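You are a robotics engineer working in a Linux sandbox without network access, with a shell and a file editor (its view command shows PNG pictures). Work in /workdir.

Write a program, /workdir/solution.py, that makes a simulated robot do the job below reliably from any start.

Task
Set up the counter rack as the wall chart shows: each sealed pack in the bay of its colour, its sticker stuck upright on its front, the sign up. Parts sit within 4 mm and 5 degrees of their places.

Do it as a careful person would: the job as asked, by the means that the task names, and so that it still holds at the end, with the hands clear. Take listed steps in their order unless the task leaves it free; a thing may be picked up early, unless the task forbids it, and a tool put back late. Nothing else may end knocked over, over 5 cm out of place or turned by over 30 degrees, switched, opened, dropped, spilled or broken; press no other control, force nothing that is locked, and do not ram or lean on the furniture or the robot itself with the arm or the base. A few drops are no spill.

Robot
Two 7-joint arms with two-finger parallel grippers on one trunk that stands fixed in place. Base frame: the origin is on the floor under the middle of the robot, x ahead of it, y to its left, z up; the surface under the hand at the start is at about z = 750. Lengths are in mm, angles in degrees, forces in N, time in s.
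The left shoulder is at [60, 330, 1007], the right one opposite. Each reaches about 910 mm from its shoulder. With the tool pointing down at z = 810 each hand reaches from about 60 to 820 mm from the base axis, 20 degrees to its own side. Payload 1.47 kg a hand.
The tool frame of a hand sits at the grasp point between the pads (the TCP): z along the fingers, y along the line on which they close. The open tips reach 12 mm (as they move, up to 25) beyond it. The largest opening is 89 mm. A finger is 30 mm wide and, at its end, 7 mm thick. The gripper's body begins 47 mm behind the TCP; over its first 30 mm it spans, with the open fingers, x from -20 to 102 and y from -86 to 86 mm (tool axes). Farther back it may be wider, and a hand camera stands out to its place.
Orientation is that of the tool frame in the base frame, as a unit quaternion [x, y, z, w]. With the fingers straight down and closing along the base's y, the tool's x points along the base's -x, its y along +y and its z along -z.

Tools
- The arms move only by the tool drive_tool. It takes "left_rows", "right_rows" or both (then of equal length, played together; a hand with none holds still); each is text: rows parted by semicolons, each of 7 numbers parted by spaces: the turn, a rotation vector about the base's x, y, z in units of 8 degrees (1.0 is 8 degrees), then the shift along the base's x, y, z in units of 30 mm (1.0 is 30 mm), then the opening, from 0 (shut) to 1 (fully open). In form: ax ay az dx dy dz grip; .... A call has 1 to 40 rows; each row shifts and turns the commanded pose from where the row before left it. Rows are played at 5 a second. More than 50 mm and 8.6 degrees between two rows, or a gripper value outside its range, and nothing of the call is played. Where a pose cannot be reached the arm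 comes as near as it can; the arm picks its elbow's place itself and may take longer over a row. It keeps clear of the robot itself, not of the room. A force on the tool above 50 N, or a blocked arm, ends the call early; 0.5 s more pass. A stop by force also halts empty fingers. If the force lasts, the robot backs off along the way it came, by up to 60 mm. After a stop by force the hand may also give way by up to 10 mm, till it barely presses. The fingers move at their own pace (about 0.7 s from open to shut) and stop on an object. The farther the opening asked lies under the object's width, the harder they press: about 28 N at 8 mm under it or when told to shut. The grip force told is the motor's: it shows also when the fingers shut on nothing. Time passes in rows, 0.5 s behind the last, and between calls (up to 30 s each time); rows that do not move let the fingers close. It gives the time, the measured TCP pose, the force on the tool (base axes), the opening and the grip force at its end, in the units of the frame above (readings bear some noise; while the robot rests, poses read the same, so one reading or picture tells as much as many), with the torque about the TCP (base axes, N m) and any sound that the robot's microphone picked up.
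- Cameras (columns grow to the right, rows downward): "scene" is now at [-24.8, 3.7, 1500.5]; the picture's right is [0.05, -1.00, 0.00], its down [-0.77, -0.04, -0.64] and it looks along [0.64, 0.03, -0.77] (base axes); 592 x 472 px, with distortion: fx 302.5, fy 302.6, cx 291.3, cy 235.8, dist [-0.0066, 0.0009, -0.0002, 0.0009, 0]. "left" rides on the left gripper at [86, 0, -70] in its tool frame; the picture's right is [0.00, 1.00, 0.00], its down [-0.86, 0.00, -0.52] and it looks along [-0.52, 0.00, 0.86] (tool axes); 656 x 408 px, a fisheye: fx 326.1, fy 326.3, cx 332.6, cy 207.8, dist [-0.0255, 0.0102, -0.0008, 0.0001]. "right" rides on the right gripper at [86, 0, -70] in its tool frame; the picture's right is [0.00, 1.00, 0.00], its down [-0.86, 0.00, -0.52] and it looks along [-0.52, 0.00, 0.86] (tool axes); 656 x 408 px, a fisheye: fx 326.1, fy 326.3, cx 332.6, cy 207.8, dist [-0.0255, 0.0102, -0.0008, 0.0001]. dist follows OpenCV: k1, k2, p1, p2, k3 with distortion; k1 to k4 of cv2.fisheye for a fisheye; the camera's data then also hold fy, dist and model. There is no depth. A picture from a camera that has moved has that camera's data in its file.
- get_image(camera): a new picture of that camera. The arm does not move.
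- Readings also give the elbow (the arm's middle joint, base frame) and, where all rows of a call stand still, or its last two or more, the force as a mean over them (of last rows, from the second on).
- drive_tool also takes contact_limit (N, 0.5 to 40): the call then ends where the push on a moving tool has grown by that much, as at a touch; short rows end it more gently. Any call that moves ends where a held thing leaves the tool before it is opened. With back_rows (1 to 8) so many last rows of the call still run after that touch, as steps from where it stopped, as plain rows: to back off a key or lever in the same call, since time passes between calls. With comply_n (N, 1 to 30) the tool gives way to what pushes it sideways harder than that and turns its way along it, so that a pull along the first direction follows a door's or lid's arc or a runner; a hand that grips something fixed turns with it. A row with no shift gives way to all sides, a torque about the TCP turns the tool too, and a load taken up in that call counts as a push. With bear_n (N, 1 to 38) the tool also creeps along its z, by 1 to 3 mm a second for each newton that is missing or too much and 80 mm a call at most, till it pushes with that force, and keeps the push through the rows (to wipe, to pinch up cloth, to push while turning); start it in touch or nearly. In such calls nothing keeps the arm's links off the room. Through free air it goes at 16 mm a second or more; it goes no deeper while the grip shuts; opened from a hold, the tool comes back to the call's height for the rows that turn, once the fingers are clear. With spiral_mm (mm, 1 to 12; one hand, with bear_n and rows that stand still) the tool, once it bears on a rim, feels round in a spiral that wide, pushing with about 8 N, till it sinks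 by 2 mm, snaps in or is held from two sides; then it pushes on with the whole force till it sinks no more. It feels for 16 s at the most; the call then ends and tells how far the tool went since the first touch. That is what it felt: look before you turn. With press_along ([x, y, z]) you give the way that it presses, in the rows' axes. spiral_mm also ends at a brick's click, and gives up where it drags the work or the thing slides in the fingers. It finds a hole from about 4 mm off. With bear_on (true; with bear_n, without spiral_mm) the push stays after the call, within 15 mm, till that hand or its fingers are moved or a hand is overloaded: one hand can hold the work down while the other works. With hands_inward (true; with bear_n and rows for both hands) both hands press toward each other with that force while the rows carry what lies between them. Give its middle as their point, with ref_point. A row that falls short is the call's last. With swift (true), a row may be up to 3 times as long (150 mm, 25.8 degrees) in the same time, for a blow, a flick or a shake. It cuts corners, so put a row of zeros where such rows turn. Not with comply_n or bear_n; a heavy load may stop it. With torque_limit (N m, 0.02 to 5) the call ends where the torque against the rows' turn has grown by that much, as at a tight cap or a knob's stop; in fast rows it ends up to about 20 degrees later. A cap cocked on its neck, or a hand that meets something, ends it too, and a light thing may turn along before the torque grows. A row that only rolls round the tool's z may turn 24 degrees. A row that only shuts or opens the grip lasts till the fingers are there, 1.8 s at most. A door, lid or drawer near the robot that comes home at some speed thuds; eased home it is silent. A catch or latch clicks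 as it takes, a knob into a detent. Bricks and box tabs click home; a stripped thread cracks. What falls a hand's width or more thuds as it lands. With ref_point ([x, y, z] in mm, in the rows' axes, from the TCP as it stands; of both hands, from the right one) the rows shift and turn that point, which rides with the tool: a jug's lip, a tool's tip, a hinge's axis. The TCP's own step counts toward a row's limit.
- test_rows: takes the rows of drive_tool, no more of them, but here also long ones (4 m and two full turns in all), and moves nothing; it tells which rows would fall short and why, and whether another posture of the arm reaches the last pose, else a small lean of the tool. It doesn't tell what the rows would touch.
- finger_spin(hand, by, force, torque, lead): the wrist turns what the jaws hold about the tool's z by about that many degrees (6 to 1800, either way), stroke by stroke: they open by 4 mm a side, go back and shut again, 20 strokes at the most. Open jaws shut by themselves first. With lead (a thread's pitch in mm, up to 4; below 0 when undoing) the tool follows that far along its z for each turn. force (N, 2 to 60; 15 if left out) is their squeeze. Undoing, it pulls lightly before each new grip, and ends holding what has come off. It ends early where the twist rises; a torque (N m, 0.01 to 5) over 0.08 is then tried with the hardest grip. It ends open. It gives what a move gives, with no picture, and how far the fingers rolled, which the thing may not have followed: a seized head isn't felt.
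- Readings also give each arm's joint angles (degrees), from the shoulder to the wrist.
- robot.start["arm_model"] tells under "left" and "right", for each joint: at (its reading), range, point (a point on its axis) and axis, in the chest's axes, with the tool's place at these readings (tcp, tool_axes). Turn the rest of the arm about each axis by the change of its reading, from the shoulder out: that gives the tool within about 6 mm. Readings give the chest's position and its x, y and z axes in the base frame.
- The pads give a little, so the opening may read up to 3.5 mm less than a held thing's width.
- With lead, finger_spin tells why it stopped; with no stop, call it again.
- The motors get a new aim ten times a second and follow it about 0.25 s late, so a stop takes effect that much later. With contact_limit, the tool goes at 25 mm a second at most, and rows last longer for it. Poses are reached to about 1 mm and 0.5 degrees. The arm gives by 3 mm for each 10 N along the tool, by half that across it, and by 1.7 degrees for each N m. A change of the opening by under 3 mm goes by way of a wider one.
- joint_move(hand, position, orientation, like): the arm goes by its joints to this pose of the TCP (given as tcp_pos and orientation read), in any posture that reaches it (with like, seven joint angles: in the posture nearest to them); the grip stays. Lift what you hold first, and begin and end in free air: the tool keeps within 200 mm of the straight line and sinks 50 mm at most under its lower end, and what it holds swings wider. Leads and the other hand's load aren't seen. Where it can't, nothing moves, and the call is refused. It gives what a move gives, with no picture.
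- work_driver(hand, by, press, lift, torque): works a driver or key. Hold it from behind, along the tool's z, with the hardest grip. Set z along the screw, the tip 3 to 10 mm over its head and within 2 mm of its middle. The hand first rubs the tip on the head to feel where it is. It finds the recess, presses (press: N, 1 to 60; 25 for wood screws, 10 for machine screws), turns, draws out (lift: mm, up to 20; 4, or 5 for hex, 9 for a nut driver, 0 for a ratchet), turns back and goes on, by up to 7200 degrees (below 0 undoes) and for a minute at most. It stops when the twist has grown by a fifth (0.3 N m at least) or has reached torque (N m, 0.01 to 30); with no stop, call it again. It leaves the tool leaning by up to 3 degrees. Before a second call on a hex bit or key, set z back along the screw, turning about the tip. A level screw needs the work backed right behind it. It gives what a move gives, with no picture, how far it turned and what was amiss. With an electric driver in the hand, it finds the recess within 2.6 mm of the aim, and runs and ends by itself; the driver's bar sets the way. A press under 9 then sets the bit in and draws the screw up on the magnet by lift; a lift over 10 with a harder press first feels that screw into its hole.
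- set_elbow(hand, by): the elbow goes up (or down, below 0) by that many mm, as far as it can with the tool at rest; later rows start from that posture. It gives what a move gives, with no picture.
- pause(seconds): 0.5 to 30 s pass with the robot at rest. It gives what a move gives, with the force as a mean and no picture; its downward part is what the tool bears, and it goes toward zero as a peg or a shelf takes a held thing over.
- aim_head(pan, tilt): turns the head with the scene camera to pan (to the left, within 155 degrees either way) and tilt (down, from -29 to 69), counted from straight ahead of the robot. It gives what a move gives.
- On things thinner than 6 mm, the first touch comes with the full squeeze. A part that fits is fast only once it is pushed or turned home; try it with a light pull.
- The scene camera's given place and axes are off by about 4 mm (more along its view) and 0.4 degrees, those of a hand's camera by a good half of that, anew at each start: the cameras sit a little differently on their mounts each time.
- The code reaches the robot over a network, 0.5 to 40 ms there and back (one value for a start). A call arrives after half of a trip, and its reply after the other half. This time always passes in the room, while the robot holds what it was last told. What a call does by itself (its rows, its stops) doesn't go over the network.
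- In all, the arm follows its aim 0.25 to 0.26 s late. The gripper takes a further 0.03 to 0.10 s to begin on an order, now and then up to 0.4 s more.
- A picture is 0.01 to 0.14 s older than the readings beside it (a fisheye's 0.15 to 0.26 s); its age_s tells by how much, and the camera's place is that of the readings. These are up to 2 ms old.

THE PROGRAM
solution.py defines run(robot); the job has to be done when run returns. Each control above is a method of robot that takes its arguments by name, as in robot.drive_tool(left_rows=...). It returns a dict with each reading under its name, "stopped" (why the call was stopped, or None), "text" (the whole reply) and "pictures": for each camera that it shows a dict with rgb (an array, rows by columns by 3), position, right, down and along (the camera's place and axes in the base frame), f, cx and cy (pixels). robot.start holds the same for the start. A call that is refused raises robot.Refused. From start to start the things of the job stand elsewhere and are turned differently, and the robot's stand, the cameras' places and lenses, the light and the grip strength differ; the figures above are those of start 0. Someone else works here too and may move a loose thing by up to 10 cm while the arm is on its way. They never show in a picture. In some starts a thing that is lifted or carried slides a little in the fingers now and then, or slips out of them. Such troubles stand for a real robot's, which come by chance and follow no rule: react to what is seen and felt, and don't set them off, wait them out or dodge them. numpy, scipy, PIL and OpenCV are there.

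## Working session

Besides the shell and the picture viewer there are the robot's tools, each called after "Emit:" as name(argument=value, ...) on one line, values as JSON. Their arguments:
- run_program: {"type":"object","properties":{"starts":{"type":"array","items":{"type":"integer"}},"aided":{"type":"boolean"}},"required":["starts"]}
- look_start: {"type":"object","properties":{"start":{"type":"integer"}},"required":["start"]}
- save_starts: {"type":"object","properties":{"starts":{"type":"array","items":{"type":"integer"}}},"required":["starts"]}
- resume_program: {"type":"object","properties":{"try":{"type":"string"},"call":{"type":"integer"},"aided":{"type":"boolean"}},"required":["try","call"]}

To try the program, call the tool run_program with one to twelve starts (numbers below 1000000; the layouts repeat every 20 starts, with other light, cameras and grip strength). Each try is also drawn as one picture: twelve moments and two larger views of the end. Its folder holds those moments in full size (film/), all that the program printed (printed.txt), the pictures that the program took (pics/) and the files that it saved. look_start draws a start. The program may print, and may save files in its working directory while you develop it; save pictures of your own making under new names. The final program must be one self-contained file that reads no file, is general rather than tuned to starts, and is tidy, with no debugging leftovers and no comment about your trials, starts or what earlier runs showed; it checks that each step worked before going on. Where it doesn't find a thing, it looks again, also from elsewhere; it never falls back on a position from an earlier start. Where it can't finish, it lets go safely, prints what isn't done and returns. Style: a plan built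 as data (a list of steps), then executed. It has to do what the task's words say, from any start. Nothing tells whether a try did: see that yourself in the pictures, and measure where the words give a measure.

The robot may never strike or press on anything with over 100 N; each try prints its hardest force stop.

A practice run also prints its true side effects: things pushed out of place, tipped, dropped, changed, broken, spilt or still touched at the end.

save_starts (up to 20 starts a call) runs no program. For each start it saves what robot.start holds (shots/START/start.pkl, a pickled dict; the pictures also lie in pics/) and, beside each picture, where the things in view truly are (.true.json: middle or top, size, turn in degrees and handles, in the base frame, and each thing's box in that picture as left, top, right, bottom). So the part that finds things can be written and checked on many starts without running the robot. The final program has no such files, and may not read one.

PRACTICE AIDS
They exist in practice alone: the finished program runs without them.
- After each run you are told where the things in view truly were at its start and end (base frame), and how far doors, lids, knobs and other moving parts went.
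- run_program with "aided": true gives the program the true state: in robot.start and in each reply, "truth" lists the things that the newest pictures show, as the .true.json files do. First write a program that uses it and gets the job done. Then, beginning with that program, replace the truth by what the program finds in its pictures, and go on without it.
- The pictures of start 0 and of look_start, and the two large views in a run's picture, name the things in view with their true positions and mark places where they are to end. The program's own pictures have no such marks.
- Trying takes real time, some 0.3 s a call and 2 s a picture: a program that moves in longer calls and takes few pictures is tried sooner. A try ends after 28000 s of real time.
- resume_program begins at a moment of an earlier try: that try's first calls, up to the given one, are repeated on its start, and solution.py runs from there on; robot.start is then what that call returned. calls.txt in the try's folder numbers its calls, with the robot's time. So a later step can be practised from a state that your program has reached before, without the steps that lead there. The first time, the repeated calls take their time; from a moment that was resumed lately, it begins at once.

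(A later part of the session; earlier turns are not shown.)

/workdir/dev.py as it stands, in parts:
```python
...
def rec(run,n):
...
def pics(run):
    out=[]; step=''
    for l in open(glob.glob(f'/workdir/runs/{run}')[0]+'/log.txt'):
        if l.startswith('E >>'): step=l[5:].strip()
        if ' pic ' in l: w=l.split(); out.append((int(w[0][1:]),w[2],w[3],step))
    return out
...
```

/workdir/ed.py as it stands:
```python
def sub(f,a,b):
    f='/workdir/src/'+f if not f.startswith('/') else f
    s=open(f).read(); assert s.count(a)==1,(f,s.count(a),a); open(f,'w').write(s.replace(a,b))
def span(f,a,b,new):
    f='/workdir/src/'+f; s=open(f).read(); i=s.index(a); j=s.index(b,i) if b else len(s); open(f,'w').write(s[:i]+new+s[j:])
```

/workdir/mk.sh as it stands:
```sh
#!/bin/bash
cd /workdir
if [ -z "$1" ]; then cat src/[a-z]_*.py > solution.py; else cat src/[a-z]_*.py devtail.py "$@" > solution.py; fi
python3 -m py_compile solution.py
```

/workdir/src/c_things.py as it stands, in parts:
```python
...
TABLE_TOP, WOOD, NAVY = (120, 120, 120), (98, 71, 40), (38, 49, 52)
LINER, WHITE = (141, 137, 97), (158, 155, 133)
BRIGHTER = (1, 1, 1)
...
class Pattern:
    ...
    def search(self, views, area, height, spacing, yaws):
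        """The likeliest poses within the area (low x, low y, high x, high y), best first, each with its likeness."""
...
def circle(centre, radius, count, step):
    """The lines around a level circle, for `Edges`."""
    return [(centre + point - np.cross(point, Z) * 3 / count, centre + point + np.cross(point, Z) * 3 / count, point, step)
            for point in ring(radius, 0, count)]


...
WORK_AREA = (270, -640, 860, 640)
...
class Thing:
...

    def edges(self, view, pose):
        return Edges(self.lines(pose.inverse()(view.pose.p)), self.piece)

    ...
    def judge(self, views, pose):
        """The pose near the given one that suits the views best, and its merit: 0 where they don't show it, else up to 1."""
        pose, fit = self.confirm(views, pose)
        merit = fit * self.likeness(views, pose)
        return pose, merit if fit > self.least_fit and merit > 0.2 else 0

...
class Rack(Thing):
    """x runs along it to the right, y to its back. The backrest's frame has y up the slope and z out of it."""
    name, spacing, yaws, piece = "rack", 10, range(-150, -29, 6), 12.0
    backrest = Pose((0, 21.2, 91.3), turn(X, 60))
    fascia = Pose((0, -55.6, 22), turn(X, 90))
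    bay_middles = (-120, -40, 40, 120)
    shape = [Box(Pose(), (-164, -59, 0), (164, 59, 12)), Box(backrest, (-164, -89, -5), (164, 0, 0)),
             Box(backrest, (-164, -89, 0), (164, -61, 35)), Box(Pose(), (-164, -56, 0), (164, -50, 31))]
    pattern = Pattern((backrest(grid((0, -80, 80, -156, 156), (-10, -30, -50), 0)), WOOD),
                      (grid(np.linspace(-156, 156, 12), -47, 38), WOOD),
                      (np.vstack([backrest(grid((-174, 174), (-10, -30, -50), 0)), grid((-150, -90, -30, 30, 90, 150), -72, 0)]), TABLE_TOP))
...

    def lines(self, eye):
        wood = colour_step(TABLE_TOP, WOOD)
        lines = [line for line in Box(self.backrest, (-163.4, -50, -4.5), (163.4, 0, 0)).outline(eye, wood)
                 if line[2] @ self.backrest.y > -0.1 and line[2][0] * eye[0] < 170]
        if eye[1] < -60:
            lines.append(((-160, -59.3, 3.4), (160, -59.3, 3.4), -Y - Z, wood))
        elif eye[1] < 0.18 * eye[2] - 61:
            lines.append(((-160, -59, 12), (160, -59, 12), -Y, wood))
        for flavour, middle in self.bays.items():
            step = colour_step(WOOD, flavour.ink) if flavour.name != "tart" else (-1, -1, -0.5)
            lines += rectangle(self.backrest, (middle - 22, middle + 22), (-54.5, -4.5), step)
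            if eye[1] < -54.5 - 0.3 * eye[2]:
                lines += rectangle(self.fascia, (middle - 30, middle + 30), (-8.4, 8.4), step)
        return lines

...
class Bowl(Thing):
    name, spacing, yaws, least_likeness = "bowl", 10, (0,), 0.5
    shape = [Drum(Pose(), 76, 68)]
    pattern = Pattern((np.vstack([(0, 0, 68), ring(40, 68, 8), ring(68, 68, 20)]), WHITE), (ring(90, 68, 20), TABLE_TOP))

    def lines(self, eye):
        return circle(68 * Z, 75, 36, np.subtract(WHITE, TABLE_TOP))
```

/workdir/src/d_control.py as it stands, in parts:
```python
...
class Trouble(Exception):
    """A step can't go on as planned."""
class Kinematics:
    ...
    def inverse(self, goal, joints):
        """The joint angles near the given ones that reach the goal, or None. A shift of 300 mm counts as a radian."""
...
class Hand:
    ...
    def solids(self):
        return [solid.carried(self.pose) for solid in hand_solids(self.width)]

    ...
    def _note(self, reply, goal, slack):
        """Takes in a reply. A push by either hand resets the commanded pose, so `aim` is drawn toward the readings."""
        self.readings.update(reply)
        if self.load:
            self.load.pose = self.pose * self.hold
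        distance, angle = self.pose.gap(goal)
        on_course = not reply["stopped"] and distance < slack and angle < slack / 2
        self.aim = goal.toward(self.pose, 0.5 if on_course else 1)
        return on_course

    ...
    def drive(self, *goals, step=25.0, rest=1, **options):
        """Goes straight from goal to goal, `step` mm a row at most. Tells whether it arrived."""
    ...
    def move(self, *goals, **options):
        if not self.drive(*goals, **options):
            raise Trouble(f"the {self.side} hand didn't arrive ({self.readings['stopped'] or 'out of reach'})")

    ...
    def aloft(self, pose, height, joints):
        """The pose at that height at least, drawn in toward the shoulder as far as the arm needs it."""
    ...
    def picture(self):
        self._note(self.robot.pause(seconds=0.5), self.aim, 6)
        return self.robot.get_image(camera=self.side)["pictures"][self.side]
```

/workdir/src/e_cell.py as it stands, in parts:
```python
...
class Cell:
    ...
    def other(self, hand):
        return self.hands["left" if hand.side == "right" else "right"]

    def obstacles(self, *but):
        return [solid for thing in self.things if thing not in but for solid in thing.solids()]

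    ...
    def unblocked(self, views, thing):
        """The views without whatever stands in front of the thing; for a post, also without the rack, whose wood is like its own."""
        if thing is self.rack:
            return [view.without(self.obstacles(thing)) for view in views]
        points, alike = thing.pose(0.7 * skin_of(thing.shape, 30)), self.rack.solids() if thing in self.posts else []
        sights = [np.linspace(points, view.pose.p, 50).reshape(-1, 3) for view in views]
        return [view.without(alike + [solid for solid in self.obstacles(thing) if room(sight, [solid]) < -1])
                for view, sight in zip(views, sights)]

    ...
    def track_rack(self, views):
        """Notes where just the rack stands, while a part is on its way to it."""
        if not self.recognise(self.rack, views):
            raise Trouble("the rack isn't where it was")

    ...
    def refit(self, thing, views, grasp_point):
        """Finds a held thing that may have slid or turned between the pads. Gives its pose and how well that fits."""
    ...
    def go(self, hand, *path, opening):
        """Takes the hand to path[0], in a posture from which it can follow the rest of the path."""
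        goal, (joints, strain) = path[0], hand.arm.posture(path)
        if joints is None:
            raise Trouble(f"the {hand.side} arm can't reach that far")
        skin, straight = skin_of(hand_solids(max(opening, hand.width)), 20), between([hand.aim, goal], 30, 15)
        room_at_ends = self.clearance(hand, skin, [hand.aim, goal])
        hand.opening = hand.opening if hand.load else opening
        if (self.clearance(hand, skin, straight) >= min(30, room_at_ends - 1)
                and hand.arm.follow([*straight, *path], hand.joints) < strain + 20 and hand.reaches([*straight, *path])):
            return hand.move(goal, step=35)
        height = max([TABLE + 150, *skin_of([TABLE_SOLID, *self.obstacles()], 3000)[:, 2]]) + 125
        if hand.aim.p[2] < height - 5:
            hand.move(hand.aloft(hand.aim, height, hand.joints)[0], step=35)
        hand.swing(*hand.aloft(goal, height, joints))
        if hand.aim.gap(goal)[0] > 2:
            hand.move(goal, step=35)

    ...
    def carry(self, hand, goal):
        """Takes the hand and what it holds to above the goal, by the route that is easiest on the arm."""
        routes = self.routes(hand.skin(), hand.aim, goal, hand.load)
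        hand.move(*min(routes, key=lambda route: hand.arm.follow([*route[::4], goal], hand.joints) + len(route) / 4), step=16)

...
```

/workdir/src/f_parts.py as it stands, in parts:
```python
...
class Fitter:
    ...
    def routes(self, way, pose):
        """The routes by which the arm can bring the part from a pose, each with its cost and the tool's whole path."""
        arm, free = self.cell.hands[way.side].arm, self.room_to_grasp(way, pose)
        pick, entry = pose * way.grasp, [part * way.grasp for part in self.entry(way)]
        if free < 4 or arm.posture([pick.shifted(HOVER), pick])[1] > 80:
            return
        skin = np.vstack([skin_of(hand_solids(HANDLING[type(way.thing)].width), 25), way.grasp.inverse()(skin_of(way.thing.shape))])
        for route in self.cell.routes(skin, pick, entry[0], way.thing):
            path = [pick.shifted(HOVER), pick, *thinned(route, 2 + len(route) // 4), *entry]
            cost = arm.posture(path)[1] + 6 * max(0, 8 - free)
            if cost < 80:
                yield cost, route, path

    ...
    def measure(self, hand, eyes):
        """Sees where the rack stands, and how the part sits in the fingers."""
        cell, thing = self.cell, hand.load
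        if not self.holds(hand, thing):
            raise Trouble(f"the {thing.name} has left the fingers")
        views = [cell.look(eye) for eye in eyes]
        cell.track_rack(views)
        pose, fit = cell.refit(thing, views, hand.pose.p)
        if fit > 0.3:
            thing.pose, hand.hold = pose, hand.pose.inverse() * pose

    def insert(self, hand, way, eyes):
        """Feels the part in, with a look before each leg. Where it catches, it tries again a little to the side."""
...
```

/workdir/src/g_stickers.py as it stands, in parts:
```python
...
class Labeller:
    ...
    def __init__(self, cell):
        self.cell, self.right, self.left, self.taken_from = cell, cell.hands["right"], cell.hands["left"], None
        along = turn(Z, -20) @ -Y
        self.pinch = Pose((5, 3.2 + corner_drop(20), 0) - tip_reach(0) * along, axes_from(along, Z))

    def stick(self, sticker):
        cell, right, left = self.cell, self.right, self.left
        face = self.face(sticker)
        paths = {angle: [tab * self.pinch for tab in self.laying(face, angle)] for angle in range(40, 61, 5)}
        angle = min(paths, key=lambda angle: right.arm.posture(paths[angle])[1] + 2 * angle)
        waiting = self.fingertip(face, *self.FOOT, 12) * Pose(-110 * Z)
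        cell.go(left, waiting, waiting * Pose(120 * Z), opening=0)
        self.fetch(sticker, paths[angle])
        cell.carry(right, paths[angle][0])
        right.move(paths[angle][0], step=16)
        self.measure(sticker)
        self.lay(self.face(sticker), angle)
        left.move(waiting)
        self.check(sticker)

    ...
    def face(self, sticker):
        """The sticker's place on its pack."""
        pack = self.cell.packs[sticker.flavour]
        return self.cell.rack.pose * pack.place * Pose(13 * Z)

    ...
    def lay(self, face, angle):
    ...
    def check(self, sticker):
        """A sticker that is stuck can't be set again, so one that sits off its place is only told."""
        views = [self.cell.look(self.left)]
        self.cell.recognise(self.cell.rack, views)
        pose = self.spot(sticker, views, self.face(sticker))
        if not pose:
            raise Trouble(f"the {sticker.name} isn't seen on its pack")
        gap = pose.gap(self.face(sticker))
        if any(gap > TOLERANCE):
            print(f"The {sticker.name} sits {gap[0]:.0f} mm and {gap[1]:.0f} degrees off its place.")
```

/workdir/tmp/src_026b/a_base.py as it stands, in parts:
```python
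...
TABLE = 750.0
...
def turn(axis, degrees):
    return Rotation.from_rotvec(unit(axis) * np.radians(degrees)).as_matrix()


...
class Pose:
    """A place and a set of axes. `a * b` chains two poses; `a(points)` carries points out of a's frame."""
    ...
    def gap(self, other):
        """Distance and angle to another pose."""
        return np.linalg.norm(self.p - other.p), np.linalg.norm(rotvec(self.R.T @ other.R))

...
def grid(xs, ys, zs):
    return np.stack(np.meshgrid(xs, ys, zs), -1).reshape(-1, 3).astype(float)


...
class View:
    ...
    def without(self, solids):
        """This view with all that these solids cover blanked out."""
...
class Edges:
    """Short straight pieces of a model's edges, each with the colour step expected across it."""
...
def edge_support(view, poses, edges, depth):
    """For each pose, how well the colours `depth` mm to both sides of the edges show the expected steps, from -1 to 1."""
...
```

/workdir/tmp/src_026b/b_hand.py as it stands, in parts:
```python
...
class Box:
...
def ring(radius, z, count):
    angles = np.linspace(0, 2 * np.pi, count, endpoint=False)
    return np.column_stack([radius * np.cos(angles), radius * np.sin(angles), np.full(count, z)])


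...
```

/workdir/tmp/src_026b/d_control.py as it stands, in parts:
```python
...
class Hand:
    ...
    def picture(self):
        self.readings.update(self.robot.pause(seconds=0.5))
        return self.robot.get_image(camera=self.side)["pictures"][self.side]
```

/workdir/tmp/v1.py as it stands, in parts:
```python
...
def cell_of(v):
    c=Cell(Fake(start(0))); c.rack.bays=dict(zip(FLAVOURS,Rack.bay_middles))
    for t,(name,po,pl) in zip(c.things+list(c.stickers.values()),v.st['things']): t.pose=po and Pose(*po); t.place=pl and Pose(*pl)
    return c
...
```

View /workdir/tmp/o.png

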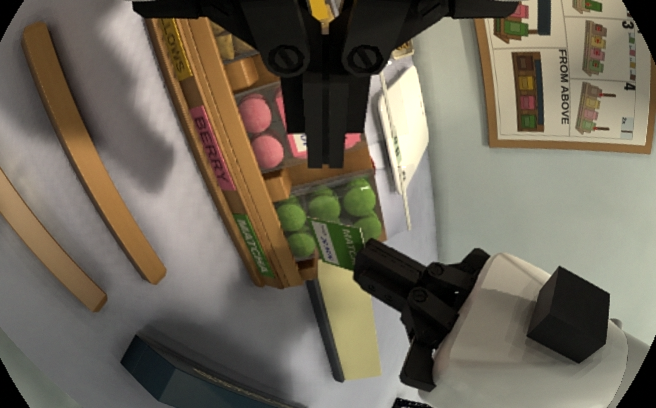

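```bash
cd /workdir && cat > tmp/e.py <<'EOF'
from ed import *
sub('d_control.py','''        self._note(self.robot.pause(seconds=0.5), self.aim, 6)
''','''        self.readings.update(self.robot.pause(seconds=0.5))
''')
sub('d_control.py','0.5 if on_course else 1','0.35 if on_course else 1')
# stickers: feed the measured miss forward
sub('g_stickers.py','''        along = turn(Z, -20) @ -Y
''','''        self.aim_off = np.array([0, -0.4, 0])  # on the pack's face, against the way that the stickers tend to miss
        along = turn(Z, -20) @ -Y
''')
sub('g_stickers.py','''        self.lay(self.face(sticker), angle)
''','''        self.lay(self.face(sticker) * Pose(self.aim_off), angle)
''')
sub('g_stickers.py','''        gap = pose.gap(self.face(sticker))
''','''        gap = pose.gap(self.face(sticker))
        self.aim_off -= 0.4 * np.clip(self.face(sticker).inverse()(pose.p), -3, 3)
''')
# rack fit in close views
sub('c_things.py','range(-150, -29, 6), 12.0','range(-150, -29, 6), 7.0')
sub('c_things.py','''    def edges(self, view, pose):
''','''    def cover(self):
        """The solids that hide what lies behind it."""
        return self.solids()

    def edges(self, view, pose):
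''')
sub('c_things.py','''    def lines(self, eye):
        return self.tops
''','''    def cover(self):
        return [Box(self.pose, (-25, -53, -11), (25, 24, 11))] if self.pose else []

    def lines(self, eye):
        return self.tops
''')
sub('e_cell.py','''            return [view.without(self.obstacles(thing)) for view in views]
''','''            covers = [solid for other in self.things if other is not thing for solid in other.cover()]
            return [view.without(covers) for view in views]
''')
sub('f_parts.py','''        cell.track_rack(views)
        pose, fit = cell.refit(thing, views, hand.pose.p)
        if fit > 0.3:
            thing.pose, hand.hold = pose, hand.pose.inverse() * pose
''','''        pose, fit = cell.refit(thing, views, hand.pose.p)
        if fit > 0.3:
            thing.pose, hand.hold = pose, hand.pose.inverse() * pose
        cell.track_rack(views)
''')
sub('f_parts.py','Sees where the rack stands, and how the part sits in the fingers.','Sees how the part sits in the fingers, and where the rack stands.')
# routes
sub('f_parts.py','2 + len(route) // 4','2 + len(route) // 2')
sub('e_cell.py','route[::4]','route[::2]')
sub('e_cell.py','''            hand.move(hand.aloft(hand.aim, height, hand.joints)[0], step=35)
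''','''            hand.drive(hand.aloft(hand.aim, height, hand.joints)[0], step=35)
        if hand.pose.p[2] < height - 30:
            raise Trouble(f"the {hand.side} hand can't rise clear of the things")
''')
# bowl
sub('c_things.py','''ring(68, 68, 20)]), WHITE)''','''ring(68, 68, 20)]), CHINA)''')
sub('c_things.py','''LINER, WHITE = (141, 137, 97), (158, 155, 133)''','''LINER, WHITE, CHINA = (141, 137, 97), (158, 155, 133), (180, 172, 135)''')
EOF
PYTHONPATH=. python3 tmp/e.py; cat > tmp/b3.py <<'EOF'
__name__='x'; exec(open('tmp/v1.py').read())
for d in sorted(glob.glob('runs/02[78]_start*')+glob.glob('runs/030*')):
    run=d[5:]; P=[p[0] for p in pics(run)]; vs=[rec(run,n) for n in P[:3]]; c=cell_of(rec(run,P[3])); b=c.bowl
    us=[v.without(c.obstacles(b,*c.packs.values(),*c.posts)) for v in vs]
    res=[(l,*b.judge(us,p)) for l,p in b.pattern.search(us,WORK_AREA,TABLE,10,(0,))]
    good=[(k,round(l,2),q.p[:2].round().tolist(),round(m,2)) for k,(l,q,m) in enumerate(res) if m]
    print(run[9:],*[' '.join(map(str,g)) for g in good],'| false %.2f'%max(l for l,q,m in res if not m))
EOF
OMP_NUM_THREADS=1 ./py tmp/b3.py
```

```text
41 0 0.56 [669.0, 372.0] 0.44 | false 0.54
49 1 0.41 [721.0, 267.0] 0.2 | false 0.42
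52 0 0.61 [817.0, 269.0] 0.56 | false 0.53
55 0 0.57 [817.0, 268.0] 0.53 2 0.47 [873.0, -12.0] 0.23 | false 0.54
42 0 0.6 [722.0, 420.0] 0.31 | false 0.49
43 0 0.58 [669.0, 318.0] 0.36 | false 0.55
44 2 0.43 [819.0, 318.0] 0.34 | false 0.57
46 0 0.61 [819.0, 268.0] 0.58 | false 0.52
47 0 0.63 [771.0, 219.0] 0.45 | false 0.51
48 0 0.5 [769.0, 269.0] 0.31 | false 0.42
50 0 0.56 [771.0, 369.0] 0.51 | false 0.48
51 0 0.66 [671.0, 369.0] 0.5 | false 0.60
52 0 0.61 [817.0, 269.0] 0.56 | false 0.55
53 0 0.54 [719.0, 268.0] 0.48 | false 0.44
46 0 0.62 [819.0, 268.0] 0.57 | false 0.52
48 0 0.5 [768.0, 269.0] 0.31 | false 0.42
60 1 0.48 [771.0, 370.0] 0.37 | false 0.50
61 0 0.57 [669.0, 369.0] 0.52 | false 0.56
63 0 0.49 [670.0, 319.0] 0.42 | false 0.46
65 0 0.62 [719.0, 270.0] 0.45 | false 0.49
74 0 0.6 [670.0, 268.0] 0.48 | false 0.51
76 0 0.65 [770.0, 266.0] 0.51 | false 0.51
77 0 0.47 [670.0, 319.0] 0.42 | false 0.47
78 0 0.58 [819.0, 367.0] 0.53 | false 0.52
```

```bash
cd /workdir && cat > tmp/e.py <<'EOF'
from ed import *
sub('c_things.py','''ring(68, 68, 20)]), CHINA)''','''ring(68, 68, 20)]), WHITE)''')
sub('c_things.py','''LINER, WHITE, CHINA = (141, 137, 97), (158, 155, 133), (180, 172, 135)''','''LINER, WHITE = (141, 137, 97), (158, 155, 133)''')
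sub('c_things.py','''    name, spacing, yaws, least_likeness = "bowl", 10, (0,), 0.5
''','''    """Its colour is so much like the table's that it is sought by its rim."""
    name, rim = "bowl", circle(68 * Z, 75, 36, np.subtract(WHITE, TABLE_TOP))
''')
sub('c_things.py','''        return circle(68 * Z, 75, 36, np.subtract(WHITE, TABLE_TOP))
''','''        return self.rim

    def sightings(self, views, area):
        poses = [Pose(spot) for spot in grid(np.arange(area[0], area[2], 8), np.arange(area[1], area[3], 8), TABLE)]
        support = sum(edge_support(view, poses, Edges(self.rim, 20), 7) for view in views)
        return (self.judge(views, poses[k]) for k in np.argsort(-support)[:6])
''')
EOF
PYTHONPATH=. python3 tmp/e.py; cat > tmp/b3.py <<'EOF'
__name__='x'; exec(open('tmp/v1.py').read())
import time
for d in sorted(glob.glob('runs/02[78]_start*')+glob.glob('runs/030*')):
    run=d[5:]; P=[p[0] for p in pics(run)]; vs=[rec(run,n) for n in P[:3]]; c=cell_of(rec(run,P[3])); b=c.bowl
    us=[v.without(c.obstacles(b,*c.packs.values(),*c.posts)) for v in vs]; t=time.time()
    poses = [Pose(spot) for spot in grid(np.arange(270,860, 8), np.arange(-640,640, 8), TABLE)]; xy=np.array([p.p for p in poses])
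    s = sum(edge_support(view, poses, Edges(b.rim, 20), 7) for view in us); k=s.argmax()
    q,m=b.judge(us,poses[k])
    print(run[9:],q.p[:2].round(),'merit %.2f support %.2f false %.2f'%(m,s[k],s[np.linalg.norm(xy-xy[k],axis=1)>40].max()),'%.1fs'%(time.time()-t))
EOF
OMP_NUM_THREADS=1 ./py tmp/b3.py
```

```text
41 [669. 372.] merit 0.51 support 1.90 false 1.16 1.2s
49 [721. 267.] merit 0.25 support 1.36 false 1.17 1.0s
52 [817. 269.] merit 0.69 support 1.80 false 1.29 1.0s
55 [817. 268.] merit 0.63 support 2.06 false 1.26 1.1s
42 [723. 421.] merit 0.41 support 1.82 false 1.16 1.3s
43 [669. 318.] merit 0.44 support 2.44 false 1.56 1.1s
44 [819. 318.] merit 0.39 support 1.50 false 1.15 1.5s
46 [819. 268.] merit 0.62 support 2.02 false 1.28 1.3s
47 [771. 219.] merit 0.53 support 1.93 false 1.06 1.0s
48 [769. 269.] merit 0.38 support 1.72 false 1.35 1.2s
50 [771. 369.] merit 0.65 support 1.91 false 0.99 1.0s
51 [671. 369.] merit 0.58 support 1.46 false 1.12 1.0s
52 [817. 269.] merit 0.70 support 1.84 false 1.25 1.2s
53 [719. 268.] merit 0.59 support 2.19 false 1.13 1.2s
46 [819. 268.] merit 0.63 support 2.06 false 1.30 1.2s
48 [768. 269.] merit 0.36 support 1.80 false 1.35 1.0s
60 [771. 370.] merit 0.43 support 2.05 false 1.23 1.3s
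61 [669. 369.] merit 0.53 support 2.26 false 1.33 1.1s
63 [670. 319.] merit 0.52 support 2.27 false 1.33 1.1s
65 [719. 270.] merit 0.52 support 2.05 false 1.14 1.2s
74 [670. 268.] merit 0.60 support 1.96 false 1.33 1.2s
76 [770. 266.] merit 0.57 support 1.77 false 1.25 1.2s
77 [670. 319.] merit 0.56 support 2.29 false 1.44 1.3s
78 [819. 367.] merit 0.55 support 1.83 false 1.42 0.9s
```

```bash
cd /workdir && ./mk.sh /dev/null && grep -H "E refit" runs/02[78]*/log.txt runs/030*/log.txt | python3 -c "
import sys,re
for l in sys.stdin:
    m=re.search(r'refit (.*) fit (\S+) moved \[(.*?)\] \[(.*?)\]',l); a=[float(x) for x in m.group(3).split()]; b=[float(x) for x in m.group(4).split()]
    if max(map(abs,a))>4 or max(map(abs,b))>4: print(l[5:17],m.group(1),m.group(2),a,b)
"; grep -H "E spot" runs/02[78]*/log.txt runs/030*/log.txt | python3 -c "
import sys,re
for l in sys.stdin:
    m=re.search(r'spot (.*) fit (\S+) like \S+ moved \[(.*?)\] \[(.*?)\]',l); a=[float(x) for x in m.group(3).split()]; b=[float(x) for x in m.group(4).split()]
    if max(map(abs,a))>5 or max(map(abs,b))>4: print(l[5:17],m.group(1),m.group(2),a,b)
"
```

```text
027_start41/ pillow pack 0.95 [-0.5, 0.2, 0.7] [-5.0, -0.0, 0.1]
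027_start49/ pillow pack 0.97 [-0.1, 0.2, -0.3] [-4.6, -0.0, -0.0]
027_start49/ tart pack 1.00 [0.8, -0.8, 2.3] [-6.1, 0.1, 0.0]
027_start49/ tart pack 1.00 [-0.2, 2.7, -1.5] [7.2, -0.0, 0.1]
027_start49/ tart pack 1.00 [1.0, 1.6, 1.2] [6.1, 0.1, 0.1]
027_start49/ tart pack 0.96 [0.2, 1.0, -0.2] [-5.0, 0.0, -0.0]
027_start49/ tart pack 0.97 [0.7, -1.2, 2.3] [-4.8, 0.1, 0.1]
027_start52/ pillow pack 0.92 [-0.2, 0.0, -0.3] [-4.9, -0.0, 0.1]
027_start55/ berry pack 0.96 [0.8, -4.3, -2.5] [0.8, 0.0, 0.1]
028_start42/ berry pack 0.81 [-0.5, -1.9, -12.2] [0.2, -0.0, -0.1]
028_start42/ tart pack 1.00 [1.5, -1.2, 2.1] [-8.6, 0.2, 0.0]
028_start42/ sign 0.96 [-0.3, -1.2, -7.1] [0.2, -1.6, 0.1]
028_start43/ berry pack 0.84 [1.2, 0.0, -6.4] [0.1, 0.1, 0.1]
028_start43/ tart pack 1.00 [-0.5, -1.8, 1.3] [-9.7, -0.0, 0.1]
028_start43/ sign 0.84 [-13.1, 0.9, -5.2] [-0.1, -0.9, -0.1]
028_start43/ sign 0.95 [14.5, -0.4, 0.7] [-0.1, 0.1, -0.1]
028_start44/ pillow pack 0.87 [0.2, -0.7, 2.0] [-9.3, -0.0, 0.1]
028_start44/ tart pack 1.00 [0.5, -0.9, 1.5] [-6.7, 0.1, 0.1]
028_start44/ tart pack 0.98 [0.6, 1.5, -1.2] [6.0, 0.0, 0.1]
028_start47/ tart pack 1.00 [0.9, -1.7, 3.4] [-11.3, 0.1, 0.1]
028_start47/ tart pack 0.95 [1.0, 1.7, -0.6] [6.7, 0.1, 0.0]
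028_start48/ tart pack 1.00 [0.8, 1.6, 0.5] [6.0, 0.1, 0.0]
028_start50/ pillow pack 0.85 [0.6, 0.3, -0.2] [-4.1, 0.0, 0.1]
028_start50/ tart pack 1.00 [0.9, -0.9, 2.2] [-6.2, 0.1, 0.1]
028_start51/ pillow pack 0.85 [1.2, -0.5, 2.3] [-9.5, 0.1, 0.0]
028_start51/ matcha pack 0.87 [0.9, -5.5, -3.6] [0.4, 0.1, 0.1]
028_start51/ sign 0.98 [-0.2, 0.7, -6.6] [-0.1, -1.2, -0.0]
028_start52/ pillow pack 0.87 [0.4, 1.5, -2.8] [5.7, 0.0, -0.0]
028_start53/ pillow pack 0.79 [-1.2, -0.4, 0.9] [-7.6, -0.1, 0.1]
028_start53/ pillow pack 0.88 [-1.4, -0.1, 0.0] [-6.3, -0.1, 0.1]
028_start53/ tart pack 1.00 [0.4, -4.1, -4.6] [2.1, 0.0, -0.0]
030_start46/ pillow pack 1.00 [0.1, 0.1, -0.1] [-5.5, -0.0, 0.1]
030_start46/ pillow pack 0.98 [0.0, 0.2, -0.7] [-4.7, -0.0, -0.0]
030_start46/ tart pack 0.46 [-0.1, -22.0, 10.9] [-8.7, -0.0, 0.0]
030_start46/ tart pack 0.98 [0.5, -9.0, -14.9] [4.9, 0.1, 0.0]
030_start46/ tart pack 1.00 [0.6, -2.8, -6.3] [2.5, 0.1, 0.0]
030_start46/ tart pack 1.00 [0.3, -1.5, 2.1] [-10.6, 0.0, 0.0]
030_start46/ tart pack 0.98 [0.4, 1.3, -0.9] [4.2, 0.0, 0.1]
030_start46/ matcha pack 0.93 [1.4, -2.4, -4.7] [0.3, 0.1, 0.1]
030_start60/ pillow pack 0.95 [0.1, 0.0, -0.4] [-5.5, -0.0, 0.1]
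030_start60/ post 0.86 [-10.0, -0.0, -0.1] [0.0, 0.3, -0.1]
030_start61/ tart pack 1.00 [0.1, -1.3, 2.4] [-9.3, 0.0, 0.1]
030_start61/ sign 0.95 [-12.4, -0.8, -0.4] [0.1, -0.3, 0.2]
030_start63/ pillow pack 0.97 [-0.3, 0.2, -0.0] [-4.9, -0.0, 0.0]
030_start63/ tart pack 1.00 [-0.5, -1.8, 3.3] [-11.9, -0.0, 0.1]
030_start63/ tart pack 0.98 [-0.4, -0.4, -0.3] [-5.1, -0.0, 0.1]
030_start63/ post 0.75 [-1.5, -0.5, -4.4] [0.0, 2.8, -0.2]
030_start74/ pillow pack 0.97 [-0.2, 0.1, -0.1] [-4.8, -0.0, 0.1]
030_start74/ tart pack 1.00 [-0.8, -1.3, 2.3] [-8.7, -0.1, 0.1]
030_start76/ tart pack 1.00 [0.4, -1.4, 4.0] [-10.7, 0.0, 0.1]
030_start76/ tart pack 0.98 [0.4, 1.8, 0.2] [5.9, 0.0, 0.0]
030_start77/ berry pack 0.81 [-0.1, 0.3, -4.2] [0.5, -0.0, 0.0]
030_start77/ pillow pack 0.97 [-0.1, -0.2, -0.0] [-6.4, -0.0, 0.1]
030_start77/ pillow pack 0.94 [-0.1, -0.2, -0.0] [-6.9, -0.0, 0.1]
030_start77/ pillow pack 0.89 [-0.2, -0.1, -0.6] [-5.5, -0.0, 0.0]
030_start77/ pillow pack 0.58 [-0.1, 0.7, -0.4] [4.5, -0.0, -0.0]
030_start77/ pillow pack 1.00 [-0.4, 0.1, -1.8] [-4.3, -0.0, 0.0]
030_start77/ tart pack 1.00 [-0.2, -1.8, 1.9] [-9.6, -0.0, 0.1]
030_start78/ pillow pack 1.00 [0.1, 0.4, -0.1] [-5.9, -0.0, 0.0]
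030_start78/ pillow pack 0.98 [0.1, -0.0, 1.1] [-8.2, -0.0, 0.0]
030_start78/ pillow pack 0.95 [0.1, 0.2, 0.4] [-5.6, -0.0, 0.0]
030_start78/ post 0.87 [8.0, 0.3, -0.1] [0.0, -0.3, 0.0]
028_start46/ berry sticker True 1.00 [5.3, 1.8, -0.0] [0.0, 0.0, 0.9]
028_start46/ matcha sticker False 0.00 [12.0, 12.0, 0.0] [-0.0, 0.0, -16.0]
030_start61/ pillow sticker True 1.00 [-6.3, -3.8, -0.0] [-0.0, -0.0, -11.3]
030_start76/ berry sticker True 0.90 [0.1, -0.1, -0.0] [-0.0, 0.0, -4.1]
```

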